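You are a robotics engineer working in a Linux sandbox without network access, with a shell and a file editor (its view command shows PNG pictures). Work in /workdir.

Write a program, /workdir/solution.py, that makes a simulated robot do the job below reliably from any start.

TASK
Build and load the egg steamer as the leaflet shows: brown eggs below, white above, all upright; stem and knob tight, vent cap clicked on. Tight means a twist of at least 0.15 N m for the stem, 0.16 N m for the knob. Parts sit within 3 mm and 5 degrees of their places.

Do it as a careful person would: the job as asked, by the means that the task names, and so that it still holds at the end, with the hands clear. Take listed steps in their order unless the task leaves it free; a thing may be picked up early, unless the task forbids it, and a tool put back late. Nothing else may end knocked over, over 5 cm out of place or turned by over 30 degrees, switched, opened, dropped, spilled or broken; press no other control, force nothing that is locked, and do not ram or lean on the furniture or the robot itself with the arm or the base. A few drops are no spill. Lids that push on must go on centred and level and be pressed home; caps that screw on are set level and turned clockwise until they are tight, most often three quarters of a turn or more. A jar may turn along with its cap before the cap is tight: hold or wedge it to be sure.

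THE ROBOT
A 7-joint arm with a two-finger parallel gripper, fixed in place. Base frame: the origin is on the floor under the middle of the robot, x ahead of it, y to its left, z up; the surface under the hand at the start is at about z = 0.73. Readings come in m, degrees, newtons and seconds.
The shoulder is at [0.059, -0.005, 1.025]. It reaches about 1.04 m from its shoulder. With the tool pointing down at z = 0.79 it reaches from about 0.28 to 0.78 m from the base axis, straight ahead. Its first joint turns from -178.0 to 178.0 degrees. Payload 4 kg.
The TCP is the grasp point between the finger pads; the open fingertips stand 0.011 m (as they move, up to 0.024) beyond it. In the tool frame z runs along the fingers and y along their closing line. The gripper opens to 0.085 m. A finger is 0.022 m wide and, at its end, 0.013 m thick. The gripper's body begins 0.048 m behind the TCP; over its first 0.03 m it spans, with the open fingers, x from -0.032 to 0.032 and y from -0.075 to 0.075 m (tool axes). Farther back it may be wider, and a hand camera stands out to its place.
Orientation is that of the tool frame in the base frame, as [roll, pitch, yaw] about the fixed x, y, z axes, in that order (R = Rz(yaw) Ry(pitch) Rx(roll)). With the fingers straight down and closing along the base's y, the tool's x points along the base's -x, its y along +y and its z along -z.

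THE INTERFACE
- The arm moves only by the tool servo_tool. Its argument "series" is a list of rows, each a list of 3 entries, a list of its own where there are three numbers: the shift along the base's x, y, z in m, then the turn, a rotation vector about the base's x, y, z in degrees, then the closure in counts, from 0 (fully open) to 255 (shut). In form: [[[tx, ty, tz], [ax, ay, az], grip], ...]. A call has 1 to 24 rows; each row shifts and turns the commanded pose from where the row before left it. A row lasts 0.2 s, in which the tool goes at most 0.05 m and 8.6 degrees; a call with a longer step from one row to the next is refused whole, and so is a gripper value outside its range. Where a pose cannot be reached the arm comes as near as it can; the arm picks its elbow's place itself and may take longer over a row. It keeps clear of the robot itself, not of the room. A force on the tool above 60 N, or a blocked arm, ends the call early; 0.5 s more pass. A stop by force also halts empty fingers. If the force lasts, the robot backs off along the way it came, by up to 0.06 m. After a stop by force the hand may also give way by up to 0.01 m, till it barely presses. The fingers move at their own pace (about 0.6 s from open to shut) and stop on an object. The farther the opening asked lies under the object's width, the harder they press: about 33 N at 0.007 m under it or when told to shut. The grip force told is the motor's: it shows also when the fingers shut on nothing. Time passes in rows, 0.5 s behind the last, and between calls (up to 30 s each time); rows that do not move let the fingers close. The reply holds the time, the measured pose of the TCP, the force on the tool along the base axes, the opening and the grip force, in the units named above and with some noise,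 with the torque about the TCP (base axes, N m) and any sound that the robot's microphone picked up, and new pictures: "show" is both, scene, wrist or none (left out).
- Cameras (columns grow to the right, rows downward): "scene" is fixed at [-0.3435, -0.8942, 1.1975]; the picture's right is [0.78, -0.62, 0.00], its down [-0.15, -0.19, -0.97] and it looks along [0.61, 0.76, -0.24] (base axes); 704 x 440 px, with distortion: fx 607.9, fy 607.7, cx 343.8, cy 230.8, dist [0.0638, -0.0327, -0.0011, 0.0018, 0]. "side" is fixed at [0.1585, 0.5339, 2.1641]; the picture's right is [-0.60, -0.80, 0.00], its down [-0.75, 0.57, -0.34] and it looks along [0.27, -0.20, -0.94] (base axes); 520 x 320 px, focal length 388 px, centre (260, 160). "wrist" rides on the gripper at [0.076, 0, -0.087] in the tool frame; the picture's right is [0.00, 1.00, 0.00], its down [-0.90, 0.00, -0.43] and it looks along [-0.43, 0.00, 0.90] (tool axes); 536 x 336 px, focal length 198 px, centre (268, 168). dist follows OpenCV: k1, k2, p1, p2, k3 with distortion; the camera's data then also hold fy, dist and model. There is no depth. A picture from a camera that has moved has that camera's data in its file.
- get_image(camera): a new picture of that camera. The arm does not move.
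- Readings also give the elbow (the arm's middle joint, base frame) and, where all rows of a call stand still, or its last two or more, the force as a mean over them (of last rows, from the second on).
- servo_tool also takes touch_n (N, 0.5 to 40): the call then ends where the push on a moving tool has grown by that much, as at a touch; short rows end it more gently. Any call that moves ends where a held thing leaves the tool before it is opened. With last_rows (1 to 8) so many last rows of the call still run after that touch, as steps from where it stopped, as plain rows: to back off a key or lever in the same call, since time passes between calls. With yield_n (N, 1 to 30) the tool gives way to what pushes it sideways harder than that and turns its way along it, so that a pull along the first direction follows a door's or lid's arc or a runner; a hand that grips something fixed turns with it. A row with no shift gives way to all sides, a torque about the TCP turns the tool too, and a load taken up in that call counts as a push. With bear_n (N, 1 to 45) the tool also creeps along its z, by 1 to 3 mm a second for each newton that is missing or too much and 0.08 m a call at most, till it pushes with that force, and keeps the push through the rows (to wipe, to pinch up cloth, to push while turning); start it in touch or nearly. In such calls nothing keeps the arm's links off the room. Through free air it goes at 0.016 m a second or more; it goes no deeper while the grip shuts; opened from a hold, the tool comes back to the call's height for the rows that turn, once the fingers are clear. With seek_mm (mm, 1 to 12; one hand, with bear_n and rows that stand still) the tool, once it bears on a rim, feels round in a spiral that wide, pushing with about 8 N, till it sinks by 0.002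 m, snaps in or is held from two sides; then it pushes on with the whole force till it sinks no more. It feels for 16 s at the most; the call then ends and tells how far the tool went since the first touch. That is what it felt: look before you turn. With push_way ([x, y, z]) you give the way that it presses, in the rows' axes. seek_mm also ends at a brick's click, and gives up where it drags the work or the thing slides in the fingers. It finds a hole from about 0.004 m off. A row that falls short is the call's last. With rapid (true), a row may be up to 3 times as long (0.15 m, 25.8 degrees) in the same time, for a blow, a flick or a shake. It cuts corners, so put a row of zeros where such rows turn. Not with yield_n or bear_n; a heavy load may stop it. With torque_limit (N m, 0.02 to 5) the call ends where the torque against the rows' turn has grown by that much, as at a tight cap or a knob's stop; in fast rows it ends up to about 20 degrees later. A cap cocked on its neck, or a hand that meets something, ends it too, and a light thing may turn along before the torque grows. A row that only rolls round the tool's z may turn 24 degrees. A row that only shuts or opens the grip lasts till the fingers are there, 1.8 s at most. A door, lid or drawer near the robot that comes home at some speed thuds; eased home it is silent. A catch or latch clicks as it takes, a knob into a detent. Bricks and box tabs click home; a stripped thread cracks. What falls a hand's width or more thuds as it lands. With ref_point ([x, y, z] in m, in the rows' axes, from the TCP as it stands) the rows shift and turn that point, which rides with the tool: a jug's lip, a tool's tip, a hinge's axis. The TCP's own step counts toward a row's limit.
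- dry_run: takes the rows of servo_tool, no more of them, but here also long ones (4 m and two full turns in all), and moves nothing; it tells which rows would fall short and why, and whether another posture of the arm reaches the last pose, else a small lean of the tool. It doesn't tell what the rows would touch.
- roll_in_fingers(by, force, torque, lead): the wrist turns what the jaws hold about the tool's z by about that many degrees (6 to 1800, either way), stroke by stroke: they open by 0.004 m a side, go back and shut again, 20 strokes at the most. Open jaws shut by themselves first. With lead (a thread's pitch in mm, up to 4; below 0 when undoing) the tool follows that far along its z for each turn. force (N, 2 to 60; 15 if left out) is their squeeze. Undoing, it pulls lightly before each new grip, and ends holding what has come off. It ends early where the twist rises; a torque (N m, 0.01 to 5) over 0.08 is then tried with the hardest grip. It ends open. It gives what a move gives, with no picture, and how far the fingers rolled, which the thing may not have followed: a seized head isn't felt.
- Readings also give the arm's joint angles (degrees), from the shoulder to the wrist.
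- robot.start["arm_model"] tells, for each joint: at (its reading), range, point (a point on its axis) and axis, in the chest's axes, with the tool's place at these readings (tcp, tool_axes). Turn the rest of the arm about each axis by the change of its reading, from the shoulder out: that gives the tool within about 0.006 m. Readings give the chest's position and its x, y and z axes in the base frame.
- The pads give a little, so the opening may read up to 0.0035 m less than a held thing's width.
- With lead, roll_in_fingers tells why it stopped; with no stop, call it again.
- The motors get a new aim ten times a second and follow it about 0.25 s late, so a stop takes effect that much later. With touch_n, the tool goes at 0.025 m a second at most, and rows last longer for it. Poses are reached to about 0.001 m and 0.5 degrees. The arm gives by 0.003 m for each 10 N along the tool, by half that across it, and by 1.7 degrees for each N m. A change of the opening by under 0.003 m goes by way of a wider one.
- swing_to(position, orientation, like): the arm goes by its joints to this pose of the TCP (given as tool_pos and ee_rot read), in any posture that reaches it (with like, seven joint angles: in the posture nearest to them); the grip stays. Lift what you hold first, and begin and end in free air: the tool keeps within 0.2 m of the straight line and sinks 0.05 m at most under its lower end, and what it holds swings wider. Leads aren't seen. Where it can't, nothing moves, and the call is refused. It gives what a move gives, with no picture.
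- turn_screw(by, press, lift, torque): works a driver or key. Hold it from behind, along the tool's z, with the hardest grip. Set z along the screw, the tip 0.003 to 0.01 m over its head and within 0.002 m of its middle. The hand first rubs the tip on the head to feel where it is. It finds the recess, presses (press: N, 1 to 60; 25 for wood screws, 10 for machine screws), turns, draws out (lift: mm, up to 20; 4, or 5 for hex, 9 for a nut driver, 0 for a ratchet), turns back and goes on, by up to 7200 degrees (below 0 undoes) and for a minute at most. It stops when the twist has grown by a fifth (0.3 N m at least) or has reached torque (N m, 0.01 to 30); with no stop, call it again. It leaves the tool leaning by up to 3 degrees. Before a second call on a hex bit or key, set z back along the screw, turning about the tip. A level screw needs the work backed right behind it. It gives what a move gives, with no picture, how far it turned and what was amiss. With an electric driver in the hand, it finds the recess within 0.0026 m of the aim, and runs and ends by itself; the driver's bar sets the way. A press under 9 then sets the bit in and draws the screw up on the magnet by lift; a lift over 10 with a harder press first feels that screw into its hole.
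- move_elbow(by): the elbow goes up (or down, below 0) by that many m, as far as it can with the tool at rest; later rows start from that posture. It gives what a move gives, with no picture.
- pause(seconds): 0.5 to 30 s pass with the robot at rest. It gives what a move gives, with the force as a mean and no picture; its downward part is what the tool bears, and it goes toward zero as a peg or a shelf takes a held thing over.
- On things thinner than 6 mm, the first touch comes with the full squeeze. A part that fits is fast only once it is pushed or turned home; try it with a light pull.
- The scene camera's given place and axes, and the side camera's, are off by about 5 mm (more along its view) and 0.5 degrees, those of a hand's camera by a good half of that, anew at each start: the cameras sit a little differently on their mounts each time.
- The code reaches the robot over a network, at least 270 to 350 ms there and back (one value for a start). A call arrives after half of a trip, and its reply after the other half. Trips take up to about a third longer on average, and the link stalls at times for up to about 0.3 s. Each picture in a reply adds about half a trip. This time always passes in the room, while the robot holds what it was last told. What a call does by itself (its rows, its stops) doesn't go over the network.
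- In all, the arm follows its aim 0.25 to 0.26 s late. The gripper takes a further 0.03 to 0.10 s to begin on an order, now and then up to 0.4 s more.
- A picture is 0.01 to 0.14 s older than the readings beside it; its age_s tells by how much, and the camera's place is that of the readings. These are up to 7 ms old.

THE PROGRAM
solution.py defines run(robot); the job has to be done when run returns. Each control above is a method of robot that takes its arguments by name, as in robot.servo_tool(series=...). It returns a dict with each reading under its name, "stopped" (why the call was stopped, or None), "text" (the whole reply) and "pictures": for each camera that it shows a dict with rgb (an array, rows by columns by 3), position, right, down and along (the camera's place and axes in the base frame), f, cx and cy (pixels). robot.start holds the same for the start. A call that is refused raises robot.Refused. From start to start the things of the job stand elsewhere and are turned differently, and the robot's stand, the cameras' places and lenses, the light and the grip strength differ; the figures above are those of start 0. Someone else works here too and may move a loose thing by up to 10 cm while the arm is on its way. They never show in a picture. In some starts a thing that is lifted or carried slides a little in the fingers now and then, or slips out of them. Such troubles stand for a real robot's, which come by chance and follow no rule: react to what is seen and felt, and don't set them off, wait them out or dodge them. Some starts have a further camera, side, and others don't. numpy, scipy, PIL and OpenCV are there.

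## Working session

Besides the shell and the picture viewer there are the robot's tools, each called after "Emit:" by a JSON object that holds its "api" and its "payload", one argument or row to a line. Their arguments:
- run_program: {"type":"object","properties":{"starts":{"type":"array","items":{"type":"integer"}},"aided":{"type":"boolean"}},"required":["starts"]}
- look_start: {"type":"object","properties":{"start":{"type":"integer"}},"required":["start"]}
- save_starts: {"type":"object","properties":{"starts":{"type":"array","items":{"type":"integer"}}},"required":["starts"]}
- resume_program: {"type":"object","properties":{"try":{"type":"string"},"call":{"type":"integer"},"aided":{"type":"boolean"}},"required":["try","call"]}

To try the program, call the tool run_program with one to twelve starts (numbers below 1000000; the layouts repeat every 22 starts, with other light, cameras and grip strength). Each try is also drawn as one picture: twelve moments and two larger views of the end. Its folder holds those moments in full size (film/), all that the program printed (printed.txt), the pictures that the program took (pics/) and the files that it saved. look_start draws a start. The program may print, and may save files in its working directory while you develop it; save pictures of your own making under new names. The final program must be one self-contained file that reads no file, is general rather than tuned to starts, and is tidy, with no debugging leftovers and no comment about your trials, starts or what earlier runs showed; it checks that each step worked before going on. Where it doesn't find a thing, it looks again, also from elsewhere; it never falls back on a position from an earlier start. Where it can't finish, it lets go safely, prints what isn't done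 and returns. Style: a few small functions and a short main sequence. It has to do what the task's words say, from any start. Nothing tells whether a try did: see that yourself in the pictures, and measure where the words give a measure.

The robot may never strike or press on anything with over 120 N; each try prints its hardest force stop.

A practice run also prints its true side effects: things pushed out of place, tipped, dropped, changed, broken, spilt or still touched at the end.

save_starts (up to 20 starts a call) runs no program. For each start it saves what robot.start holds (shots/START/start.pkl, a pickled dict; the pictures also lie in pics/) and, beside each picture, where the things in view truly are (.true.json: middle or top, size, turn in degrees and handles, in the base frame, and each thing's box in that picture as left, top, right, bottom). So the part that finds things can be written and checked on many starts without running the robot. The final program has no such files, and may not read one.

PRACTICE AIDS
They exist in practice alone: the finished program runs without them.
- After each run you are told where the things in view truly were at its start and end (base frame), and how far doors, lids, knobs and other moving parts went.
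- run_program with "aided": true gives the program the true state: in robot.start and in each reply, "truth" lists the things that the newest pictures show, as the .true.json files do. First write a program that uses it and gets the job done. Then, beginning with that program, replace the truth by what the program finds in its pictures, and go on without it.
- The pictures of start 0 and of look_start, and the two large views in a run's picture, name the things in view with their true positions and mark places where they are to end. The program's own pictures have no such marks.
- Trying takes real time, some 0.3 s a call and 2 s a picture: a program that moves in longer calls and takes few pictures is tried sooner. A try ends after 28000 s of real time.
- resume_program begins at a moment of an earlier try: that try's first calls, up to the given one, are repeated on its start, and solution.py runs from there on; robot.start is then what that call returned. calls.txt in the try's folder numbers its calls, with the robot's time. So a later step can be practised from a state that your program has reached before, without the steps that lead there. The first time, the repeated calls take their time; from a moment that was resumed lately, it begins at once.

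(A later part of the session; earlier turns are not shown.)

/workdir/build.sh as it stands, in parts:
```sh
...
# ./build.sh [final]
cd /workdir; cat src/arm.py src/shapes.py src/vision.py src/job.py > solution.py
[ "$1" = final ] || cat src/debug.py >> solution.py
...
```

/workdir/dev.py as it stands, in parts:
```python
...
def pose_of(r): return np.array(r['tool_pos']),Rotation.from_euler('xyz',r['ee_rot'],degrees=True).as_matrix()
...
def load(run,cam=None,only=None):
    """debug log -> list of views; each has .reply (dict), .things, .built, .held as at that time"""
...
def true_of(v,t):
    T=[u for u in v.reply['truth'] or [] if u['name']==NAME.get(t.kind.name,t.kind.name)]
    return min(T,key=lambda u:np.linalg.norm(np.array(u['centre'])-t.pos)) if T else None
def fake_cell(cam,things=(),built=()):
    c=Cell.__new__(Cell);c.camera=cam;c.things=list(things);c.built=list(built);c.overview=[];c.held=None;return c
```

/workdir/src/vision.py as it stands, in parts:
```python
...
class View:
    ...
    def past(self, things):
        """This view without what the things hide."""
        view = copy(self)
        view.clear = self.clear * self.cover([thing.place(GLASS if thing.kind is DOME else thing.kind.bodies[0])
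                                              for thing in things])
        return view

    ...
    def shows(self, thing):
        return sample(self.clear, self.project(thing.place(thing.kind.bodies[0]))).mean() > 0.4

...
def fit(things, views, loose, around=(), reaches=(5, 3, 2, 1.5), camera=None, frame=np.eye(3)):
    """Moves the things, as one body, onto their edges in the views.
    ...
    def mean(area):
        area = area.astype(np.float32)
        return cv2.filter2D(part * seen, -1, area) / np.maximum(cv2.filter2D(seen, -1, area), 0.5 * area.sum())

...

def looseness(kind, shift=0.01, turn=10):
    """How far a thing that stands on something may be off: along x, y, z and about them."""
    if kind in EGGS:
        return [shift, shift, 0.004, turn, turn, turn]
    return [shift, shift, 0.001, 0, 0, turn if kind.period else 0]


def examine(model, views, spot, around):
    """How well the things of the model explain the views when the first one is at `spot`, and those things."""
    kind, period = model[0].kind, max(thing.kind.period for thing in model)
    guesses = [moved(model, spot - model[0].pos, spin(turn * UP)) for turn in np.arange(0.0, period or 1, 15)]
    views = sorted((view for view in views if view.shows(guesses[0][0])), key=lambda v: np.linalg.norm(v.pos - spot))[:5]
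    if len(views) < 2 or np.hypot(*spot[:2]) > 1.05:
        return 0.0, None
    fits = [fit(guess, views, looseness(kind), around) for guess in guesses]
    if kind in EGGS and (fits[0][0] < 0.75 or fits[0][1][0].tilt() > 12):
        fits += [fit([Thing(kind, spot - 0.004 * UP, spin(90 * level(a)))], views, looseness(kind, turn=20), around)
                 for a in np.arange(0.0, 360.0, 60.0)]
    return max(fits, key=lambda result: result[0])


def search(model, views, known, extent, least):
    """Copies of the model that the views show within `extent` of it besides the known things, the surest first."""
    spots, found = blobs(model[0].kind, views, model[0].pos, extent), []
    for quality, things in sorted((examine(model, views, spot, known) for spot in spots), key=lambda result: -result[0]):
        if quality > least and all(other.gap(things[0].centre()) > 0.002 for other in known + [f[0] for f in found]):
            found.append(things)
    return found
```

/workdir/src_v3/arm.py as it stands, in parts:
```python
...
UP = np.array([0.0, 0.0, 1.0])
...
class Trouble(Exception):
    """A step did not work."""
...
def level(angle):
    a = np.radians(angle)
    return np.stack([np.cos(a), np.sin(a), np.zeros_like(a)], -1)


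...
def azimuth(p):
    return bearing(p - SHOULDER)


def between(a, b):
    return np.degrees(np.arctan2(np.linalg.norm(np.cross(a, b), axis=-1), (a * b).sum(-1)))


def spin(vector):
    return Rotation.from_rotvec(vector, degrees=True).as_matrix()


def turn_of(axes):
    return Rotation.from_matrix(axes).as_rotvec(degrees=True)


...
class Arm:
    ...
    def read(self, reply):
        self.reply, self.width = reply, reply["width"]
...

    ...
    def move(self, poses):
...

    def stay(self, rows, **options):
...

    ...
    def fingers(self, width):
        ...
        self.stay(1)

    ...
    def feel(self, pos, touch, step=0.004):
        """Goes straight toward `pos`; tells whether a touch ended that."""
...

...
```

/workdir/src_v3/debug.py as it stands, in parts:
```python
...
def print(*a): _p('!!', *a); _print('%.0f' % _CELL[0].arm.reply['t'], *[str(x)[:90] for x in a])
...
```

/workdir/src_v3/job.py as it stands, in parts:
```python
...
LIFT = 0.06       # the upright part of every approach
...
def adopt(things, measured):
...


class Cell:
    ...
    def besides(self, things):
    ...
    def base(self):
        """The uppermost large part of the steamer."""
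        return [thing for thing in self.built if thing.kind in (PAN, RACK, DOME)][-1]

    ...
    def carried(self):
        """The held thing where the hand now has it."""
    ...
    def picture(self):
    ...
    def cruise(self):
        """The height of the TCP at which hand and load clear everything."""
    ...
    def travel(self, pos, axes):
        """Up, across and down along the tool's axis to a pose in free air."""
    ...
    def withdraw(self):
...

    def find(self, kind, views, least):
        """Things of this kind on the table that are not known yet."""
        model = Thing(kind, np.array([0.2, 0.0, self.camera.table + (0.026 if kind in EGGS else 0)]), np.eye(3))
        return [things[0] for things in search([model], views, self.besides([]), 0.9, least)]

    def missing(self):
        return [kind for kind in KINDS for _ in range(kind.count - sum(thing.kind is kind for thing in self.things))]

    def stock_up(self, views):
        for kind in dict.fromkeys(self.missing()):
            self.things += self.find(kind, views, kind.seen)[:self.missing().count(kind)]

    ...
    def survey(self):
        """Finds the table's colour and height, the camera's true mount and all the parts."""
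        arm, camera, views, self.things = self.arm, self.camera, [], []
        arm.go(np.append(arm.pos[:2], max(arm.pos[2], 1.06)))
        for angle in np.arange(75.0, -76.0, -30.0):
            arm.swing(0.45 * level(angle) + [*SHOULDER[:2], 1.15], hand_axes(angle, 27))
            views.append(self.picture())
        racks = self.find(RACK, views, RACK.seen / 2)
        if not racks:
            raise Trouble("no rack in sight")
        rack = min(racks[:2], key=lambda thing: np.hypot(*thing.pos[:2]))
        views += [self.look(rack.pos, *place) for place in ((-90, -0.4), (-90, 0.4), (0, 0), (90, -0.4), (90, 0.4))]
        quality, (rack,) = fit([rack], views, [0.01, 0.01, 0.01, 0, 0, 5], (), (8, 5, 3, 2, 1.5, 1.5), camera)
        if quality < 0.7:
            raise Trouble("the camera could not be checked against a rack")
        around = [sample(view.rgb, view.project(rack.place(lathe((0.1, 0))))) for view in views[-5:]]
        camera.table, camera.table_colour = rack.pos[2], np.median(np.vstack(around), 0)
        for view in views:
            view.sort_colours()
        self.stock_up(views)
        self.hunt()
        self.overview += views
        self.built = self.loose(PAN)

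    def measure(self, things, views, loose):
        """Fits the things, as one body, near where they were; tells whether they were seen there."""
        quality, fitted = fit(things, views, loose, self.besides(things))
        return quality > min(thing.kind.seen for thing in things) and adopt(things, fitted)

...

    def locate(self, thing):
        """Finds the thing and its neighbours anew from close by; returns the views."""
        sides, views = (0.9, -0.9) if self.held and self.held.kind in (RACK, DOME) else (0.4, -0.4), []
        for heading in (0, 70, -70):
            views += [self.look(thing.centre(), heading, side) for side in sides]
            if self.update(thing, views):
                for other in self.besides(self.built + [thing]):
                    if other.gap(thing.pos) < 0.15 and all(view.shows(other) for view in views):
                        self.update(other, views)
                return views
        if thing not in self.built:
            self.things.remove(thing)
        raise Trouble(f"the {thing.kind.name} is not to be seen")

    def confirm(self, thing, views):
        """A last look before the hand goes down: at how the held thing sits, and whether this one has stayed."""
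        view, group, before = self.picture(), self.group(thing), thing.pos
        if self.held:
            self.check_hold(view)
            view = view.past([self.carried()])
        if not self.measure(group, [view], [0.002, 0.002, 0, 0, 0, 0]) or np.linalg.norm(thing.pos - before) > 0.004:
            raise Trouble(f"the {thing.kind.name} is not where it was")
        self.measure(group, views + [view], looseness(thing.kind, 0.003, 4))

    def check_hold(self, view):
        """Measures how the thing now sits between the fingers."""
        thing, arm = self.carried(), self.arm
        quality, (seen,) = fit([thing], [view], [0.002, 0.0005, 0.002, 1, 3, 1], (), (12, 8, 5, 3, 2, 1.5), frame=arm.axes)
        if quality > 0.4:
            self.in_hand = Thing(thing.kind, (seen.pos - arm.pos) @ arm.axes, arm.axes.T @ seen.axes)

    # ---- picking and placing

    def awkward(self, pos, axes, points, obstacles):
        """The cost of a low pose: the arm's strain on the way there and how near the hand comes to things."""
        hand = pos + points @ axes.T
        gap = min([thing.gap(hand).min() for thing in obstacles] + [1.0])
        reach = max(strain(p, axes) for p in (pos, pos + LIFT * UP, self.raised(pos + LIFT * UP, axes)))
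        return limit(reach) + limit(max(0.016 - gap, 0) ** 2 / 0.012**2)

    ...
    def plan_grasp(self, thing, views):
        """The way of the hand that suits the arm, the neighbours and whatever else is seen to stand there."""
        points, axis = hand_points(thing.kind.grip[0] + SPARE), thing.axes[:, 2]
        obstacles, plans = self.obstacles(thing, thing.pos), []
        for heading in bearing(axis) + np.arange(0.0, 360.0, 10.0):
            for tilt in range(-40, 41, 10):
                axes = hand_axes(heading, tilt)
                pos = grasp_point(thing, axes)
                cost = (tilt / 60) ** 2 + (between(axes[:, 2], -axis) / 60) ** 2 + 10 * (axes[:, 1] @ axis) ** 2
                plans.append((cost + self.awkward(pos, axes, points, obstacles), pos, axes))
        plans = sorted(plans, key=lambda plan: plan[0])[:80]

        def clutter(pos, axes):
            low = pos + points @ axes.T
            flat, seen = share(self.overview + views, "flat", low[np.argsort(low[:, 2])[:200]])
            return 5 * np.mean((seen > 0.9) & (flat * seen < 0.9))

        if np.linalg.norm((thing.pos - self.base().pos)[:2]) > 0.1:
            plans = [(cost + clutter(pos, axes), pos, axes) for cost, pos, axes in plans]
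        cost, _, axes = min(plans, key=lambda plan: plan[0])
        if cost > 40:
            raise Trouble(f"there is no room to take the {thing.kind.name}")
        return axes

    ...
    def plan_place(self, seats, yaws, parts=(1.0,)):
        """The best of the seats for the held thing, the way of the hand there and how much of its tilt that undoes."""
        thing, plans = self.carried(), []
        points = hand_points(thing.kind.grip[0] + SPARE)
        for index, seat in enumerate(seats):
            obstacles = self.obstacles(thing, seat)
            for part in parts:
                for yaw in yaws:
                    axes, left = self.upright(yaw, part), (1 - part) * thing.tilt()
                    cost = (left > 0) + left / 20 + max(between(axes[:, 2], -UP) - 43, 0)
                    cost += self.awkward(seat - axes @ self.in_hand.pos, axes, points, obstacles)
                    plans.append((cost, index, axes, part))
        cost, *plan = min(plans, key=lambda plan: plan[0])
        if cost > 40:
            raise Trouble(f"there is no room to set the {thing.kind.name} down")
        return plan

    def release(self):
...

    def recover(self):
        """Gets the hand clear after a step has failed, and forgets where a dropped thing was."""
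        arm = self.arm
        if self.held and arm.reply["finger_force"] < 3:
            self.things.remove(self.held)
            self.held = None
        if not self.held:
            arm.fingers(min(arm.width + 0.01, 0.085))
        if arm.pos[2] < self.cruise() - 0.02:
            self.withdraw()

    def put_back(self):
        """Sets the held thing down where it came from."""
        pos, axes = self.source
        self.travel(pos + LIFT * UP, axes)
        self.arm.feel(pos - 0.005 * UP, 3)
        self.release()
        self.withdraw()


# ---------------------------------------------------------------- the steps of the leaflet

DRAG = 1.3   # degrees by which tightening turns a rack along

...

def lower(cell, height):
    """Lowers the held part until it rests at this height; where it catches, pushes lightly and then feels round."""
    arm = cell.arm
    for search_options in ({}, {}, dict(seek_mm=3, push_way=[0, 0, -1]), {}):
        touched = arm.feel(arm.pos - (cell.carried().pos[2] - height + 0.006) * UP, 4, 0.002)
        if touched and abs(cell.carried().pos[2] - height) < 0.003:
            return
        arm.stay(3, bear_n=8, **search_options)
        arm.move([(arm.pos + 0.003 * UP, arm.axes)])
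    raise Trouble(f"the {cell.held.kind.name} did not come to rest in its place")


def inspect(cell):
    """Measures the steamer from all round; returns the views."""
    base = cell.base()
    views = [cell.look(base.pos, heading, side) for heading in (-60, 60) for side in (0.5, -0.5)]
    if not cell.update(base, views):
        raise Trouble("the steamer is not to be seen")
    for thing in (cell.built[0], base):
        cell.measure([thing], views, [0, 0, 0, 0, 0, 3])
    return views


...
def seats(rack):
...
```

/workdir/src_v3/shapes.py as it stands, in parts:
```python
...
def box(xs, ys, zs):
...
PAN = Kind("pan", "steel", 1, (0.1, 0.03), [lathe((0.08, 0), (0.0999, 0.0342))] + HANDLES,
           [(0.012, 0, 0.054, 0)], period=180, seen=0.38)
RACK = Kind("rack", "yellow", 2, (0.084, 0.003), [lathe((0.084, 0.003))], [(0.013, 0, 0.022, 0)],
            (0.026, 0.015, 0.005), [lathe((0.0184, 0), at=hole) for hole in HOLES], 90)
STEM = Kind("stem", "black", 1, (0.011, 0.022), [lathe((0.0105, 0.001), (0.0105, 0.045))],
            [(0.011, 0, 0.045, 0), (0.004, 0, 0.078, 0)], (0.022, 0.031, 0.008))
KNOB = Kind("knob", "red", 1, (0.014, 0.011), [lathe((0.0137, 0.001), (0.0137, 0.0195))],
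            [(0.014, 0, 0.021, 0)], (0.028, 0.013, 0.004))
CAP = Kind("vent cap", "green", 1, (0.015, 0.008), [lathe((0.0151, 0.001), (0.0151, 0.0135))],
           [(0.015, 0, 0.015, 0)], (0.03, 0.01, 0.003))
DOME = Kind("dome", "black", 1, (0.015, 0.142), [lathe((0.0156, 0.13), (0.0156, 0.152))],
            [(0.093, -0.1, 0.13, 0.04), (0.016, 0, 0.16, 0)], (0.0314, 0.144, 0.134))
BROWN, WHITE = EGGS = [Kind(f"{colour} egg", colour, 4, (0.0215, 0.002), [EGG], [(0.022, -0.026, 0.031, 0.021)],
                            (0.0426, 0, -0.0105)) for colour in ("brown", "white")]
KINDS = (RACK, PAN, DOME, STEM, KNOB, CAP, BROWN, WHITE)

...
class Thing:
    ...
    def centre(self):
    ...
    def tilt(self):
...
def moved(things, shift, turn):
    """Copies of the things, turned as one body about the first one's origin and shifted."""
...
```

View /workdir/v/a.png

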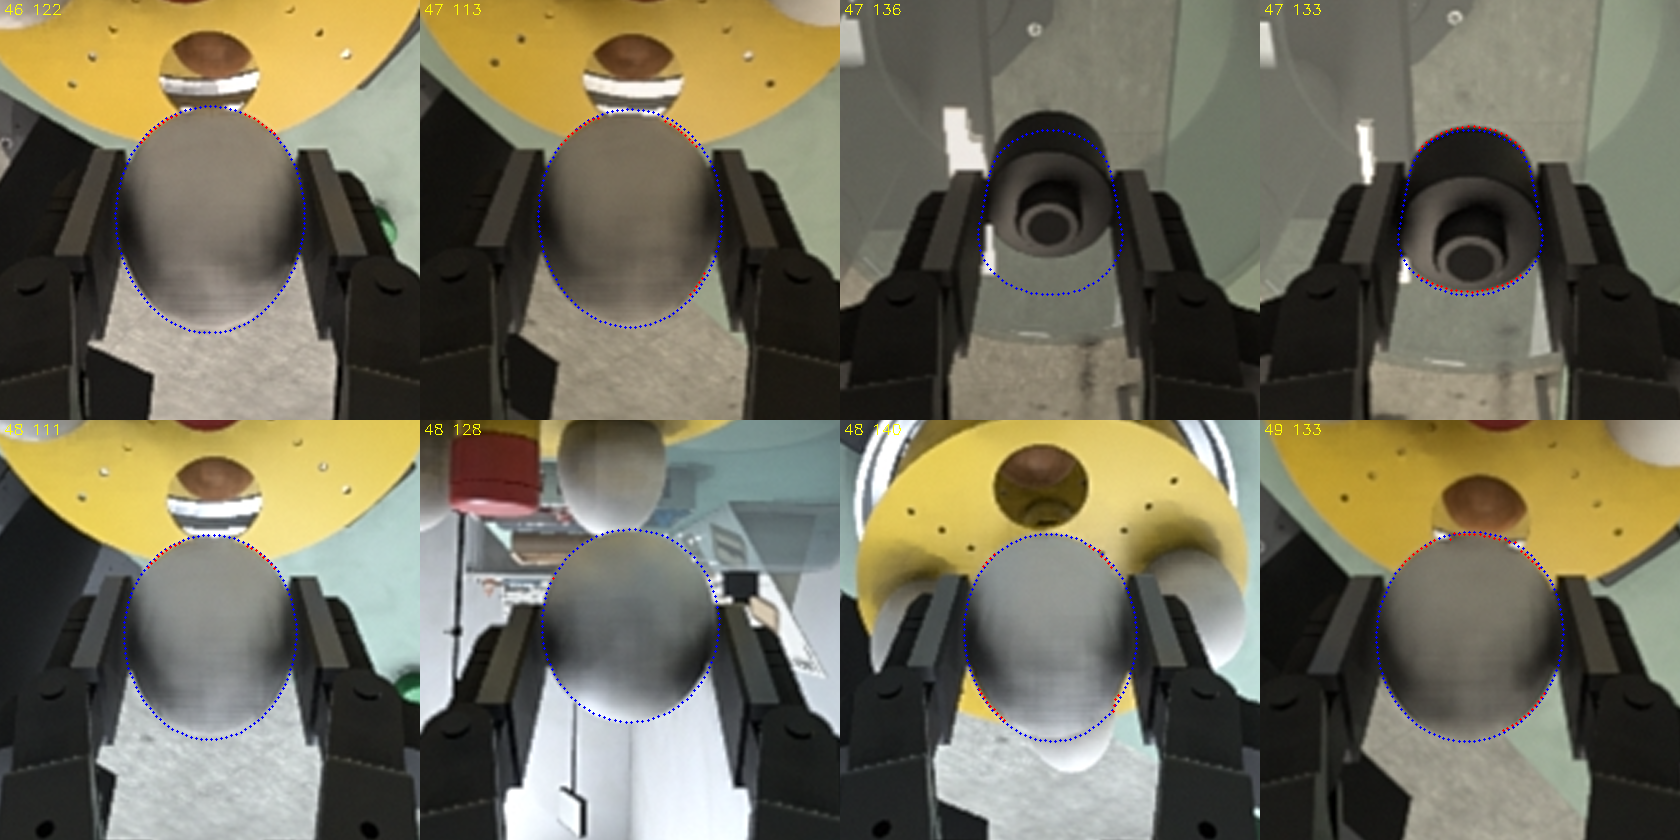

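```bash
cd /workdir && python3 - <<'E'
def sub(f,*pairs):
    s=open(f).read()
    for a,b in pairs:
        assert s.count(a)==1,(f,a,s.count(a))
        s=s.replace(a,b)
    open(f,'w').write(s)
open('edit.py','w').write('''def sub(f,*pairs):
    s=open(f).read()
    for a,b in pairs:
        assert s.count(a)==1,(f,a,s.count(a))
        s=s.replace(a,b)
    open(f,'w').write(s)
def cut(f,a,b,new):
    s=open(f).read();i=s.index(a);j=s.index(b,i) if b else len(s)
    open(f,'w').write(s[:i]+new+s[j:])
''')
from edit import *
sub('src/shapes.py',("period=180, seen=0.38","period=180, seen=0.33"),("(0.0314, 0.144, 0.134)","(0.0314, 0.144, 0.132)"),
 ("KINDS = (RACK, PAN, DOME, STEM, KNOB, CAP, BROWN, WHITE)","LARGE, SMALL = (RACK, PAN, DOME), (STEM, KNOB, CAP, BROWN, WHITE)"))
cut('src/vision.py','def looseness','def search','''def looseness(kind, shift=0.01, turn=10):
    """How far a thing that rests on something may be off: along x, y, z and about them."""
    return [shift, shift, 0.004, turn, turn, turn] if kind in EGGS else [shift, shift, 0.001, 0, 0, turn]


def lying(kind, spot, heading):
    """A thing that has fallen over where it stood."""
    axes, body = spin(90 * level(heading)), kind.bodies[0]
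    height = kind.grip[0] / 2 + min(body[:, 2].min(), 0)
    return Thing(kind, spot + height * UP - axes @ body.mean(0), axes)


def examine(model, views, spot, around):
    """How well the things of the model explain the views when the first one is at `spot`, and those things."""
    kind, period = model[0].kind, max(thing.kind.period for thing in model)
    guesses = [moved(model, spot - model[0].pos, spin(turn * UP)) for turn in np.arange(0.0, period or 1, 15)]
    views = sorted((view for view in views if view.shows(guesses[0][0])), key=lambda v: np.linalg.norm(v.pos - spot))[:5]
    if len(views) < 2 or np.hypot(*spot[:2]) > 1.05:
        return 0.0, None
    fits = [fit(guess, views, looseness(kind), around) for guess in guesses]
    if kind in SMALL and len(model) == 1 and (fits[0][0] < 0.75 or fits[0][1][0].tilt() > 12):
        fits += [fit([lying(kind, spot, heading)], views, looseness(kind, turn=20), around)
                 for heading in np.arange(0.0, 360.0, 60.0) if kind in EGGS or True]
    return max(fits, key=lambda result: result[0])


''')
sub('src/job.py',
("if thing.kind in (PAN, RACK, DOME)][-1]","if thing.kind in LARGE][-1]"),
("for kind in KINDS for _","for kind in LARGE + SMALL for _"),
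("self.find(kind, views, kind.seen)[:self","self.find(kind, views, self.besides([]), kind.seen)[:self"),
("self.find(RACK, views, RACK.seen / 2)","self.find(RACK, views, [], RACK.seen / 2)"),
("+ 10 * (axes[:, 1] @ axis) ** 2","+ 40 * (axes[:, 1] @ axis) ** 2"),
)
cut('src/job.py','    def find(','    def missing','''    def find(self, kind, views, known, least, middle=(0.2, 0.0), extent=0.9):
        """Loose things of this kind besides the known ones: on the table or, for eggs, on the upper rack."""
        heights, found = [self.camera.table + (0.026 if kind in EGGS else 0)], []
        if kind in EGGS:
            heights += [seats(rack)[0][2] for rack in self.built if rack.kind is RACK][1:]
        for height in heights:
            model = Thing(kind, np.append(middle, height), np.eye(3))
            found += [things[0] for things in search([model], views, known + found, extent, least)]
        return found

''')
cut('src/job.py','    def measure(','    def locate','''    def measure(self, things, views, loose, lenience=1.0):
        """Fits the things, as one body, near where they were; tells whether they were seen there."""
        quality, fitted = fit(things, views, loose, self.besides(things))
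        return quality > lenience * min(thing.kind.seen for thing in things) and adopt(things, fitted)

    def update(self, thing, views):
        """Finds the thing where it was or else nearby; tells whether it was seen."""
        group = self.group(thing)
        if self.measure(group, views, looseness(thing.kind)):
            return True
        known, least = self.besides(group), min(part.kind.seen for part in group)
        if thing in self.built:
            found = search(group, views, known, 0.15, least)
        else:
            found = [[other] for other in self.find(thing.kind, views, known, least, thing.pos[:2], 0.15)]
        return bool(found) and adopt(group, found[0])

''')
cut('src/job.py','    def confirm(','    # ---- picking','''    def confirm(self, thing, views):
        """A last look before the hand goes down: at how the held thing sits, and whether this one has stayed."""
        view, group, before = self.picture(), self.group(thing), thing.pos
        if self.held:
            self.check_hold(view)
            view = view.past([self.carried()])
        if not self.measure(group, [view], looseness(thing.kind, 0.002, 1), 0.75) or np.linalg.norm(thing.pos - before) > 0.004:
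            raise Trouble(f"the {thing.kind.name} is not where it was")
        self.measure(group, views + [view], looseness(thing.kind, 0.003, 4))
        if thing.kind is RACK and thing in self.built:
            self.measure([thing], views + [view], looseness(RACK, 0.001, 1))

    def check_hold(self, view):
        """Measures how the thing now sits between the fingers, in which it may have slid."""
        thing, arm, best = self.carried(), self.arm, 0.4
        for slide in box((0, 0.007, -0.007), (0,), (0, 0.007, -0.007, 0.014)):
            guess = moved([thing], arm.axes @ slide, np.eye(3))
            quality, (seen,) = fit(guess, [view], [0.002, 0.0005, 0.002, 2, 3, 1], (), (12, 8, 5, 3, 2, 1.5), frame=arm.axes)
            if quality > best:
                best, self.in_hand = quality + 0.1, Thing(thing.kind, (seen.pos - arm.pos) @ arm.axes, arm.axes.T @ seen.axes)
            best = max(best, 0.5)

''')
sub('src/job.py',
("""                    cost = (left > 0) + left / 20 + max(between(axes[:, 2], -UP) - 43, 0)
""","""                    cost = (left > 0) + left / 20 + max(between(axes[:, 2], -UP) - (43 if thing.kind in EGGS else 60), 0)
                    cost += np.linalg.norm(turn_of(axes @ self.arm.axes.T)) / 1000
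                    if thing.kind is WHITE:   # it is hard to see against the floor
                        cost += 0.5 * max(axes[:, 0] @ level(azimuth(seat)), 0)
"""),
("""        cell.measure([thing], views, [0, 0, 0, 0, 0, 3])""","""        cell.measure([thing], views, [0.001, 0.001, 0, 0, 0, 3])"""),
)
cut('src/job.py','    def recover(','# ---------------------------------------------------------------- the steps','''    def recover(self):
        """Gets the hand clear after a step has failed, and looks for what has fallen from it."""
        arm, fallen = self.arm, None
        if self.held and arm.reply["finger_force"] < 3:
            fallen, self.held = self.held, None
        if not self.held:
            arm.fingers(min(arm.width + 0.01, 0.085))
        if arm.pos[2] < self.cruise() - 0.02:
            self.withdraw()
        if fallen:
            fallen.pos = np.append(arm.pos[:2], self.camera.table - 0.03)
            self.locate(fallen)

    def put_back(self):
        """Sets the held thing down where it came from."""
        pos, axes = self.source
        self.travel(pos + LIFT * UP, axes)
        self.arm.feel(pos - 0.01 * UP, 3)
        self.release()
        self.withdraw()


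''')
cut('src/job.py','def lower(','def inspect','''def lower(cell, height):
    """Lowers the held part until it rests at this height; where it catches, pushes lightly and then feels round."""
    arm = cell.arm
    for remedy in ({}, {}, dict(seek_mm=3), None):
        if not arm.feel(arm.pos - (cell.carried().pos[2] - height + 0.012) * UP, 3, 0.0015):
            break
        if abs(cell.carried().pos[2] - height) > 0.003:
            cell.check_hold(cell.picture())
        if abs(cell.carried().pos[2] - height) < 0.003:
            return
        if remedy is not None:
            arm.stay(3, bear_n=8, push_way=[0, 0, -1], **remedy)
            arm.move([(arm.pos + 0.003 * UP, arm.axes)])
    raise Trouble(f"the {cell.held.kind.name} did not come to rest in its place")


''')
E
./build.sh; cat > t22.py <<'E'
# check_hold with wrong priors
from dev import *
class FA: pass
rng=np.random.default_rng(0);out={}
for s in sys.argv[1:]:
    L=pickle.load(open(glob.glob(f'runs/{s}*/log.pkl')[0],'rb'))
    hold=[i for i,r in enumerate(L) if r['tag'] in('seat_egg','set_on')];del L
    V=load(s,only=set(hold))
    for i in hold:
        v=V[i];P,A=pose_of(v.reply['pose']);h=v.held;T=true_of(v,h)
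        c=fake_cell(v.camera);c.arm=FA();c.arm.pos,c.arm.axes,c.arm.reply=P,A,v.reply['pose']
        res=[]
        for d in ([0,0,0],[0,0,-.005],[0,0,-.012],[0,0,.006],[.005,0,0],[-.006,0,-.004]):
            c.held=Thing(h.kind,h.pos,h.axes);c.in_hand=Thing(h.kind,(h.pos-P)@A+d,A.T@h.axes)
            c.check_hold(v);res.append(c.carried().centre())
        e=[1000*np.linalg.norm(r-res[0]) for r in res[1:]];e0=1000*np.linalg.norm(res[0]-h.centre())
        out.setdefault(h.kind.name,[]).append([e0]+e)
        if e0>3 or max(e)>2: print(s,i,h.kind.name,round(e0,1),np.round(e,1))
    del V
for k,a in out.items(): print(k,len(a),np.median(a,0).round(1))
E
time python3 t22.py 022_start46 022_start47 022_start48 022_start58
```

```text
1099 solution.pyTraceback (most recent call last):
  File "/workdir/t22.py", line 2, in <module>
    from dev import *
  File "/workdir/dev.py", line 50, in <module>
    KBY={k.name:k for k in KINDS}
                           ^^^^^
NameError: name 'KINDS' is not defined

real	0m0.850s
user	0m0.963s
sys	0m0.101s
```

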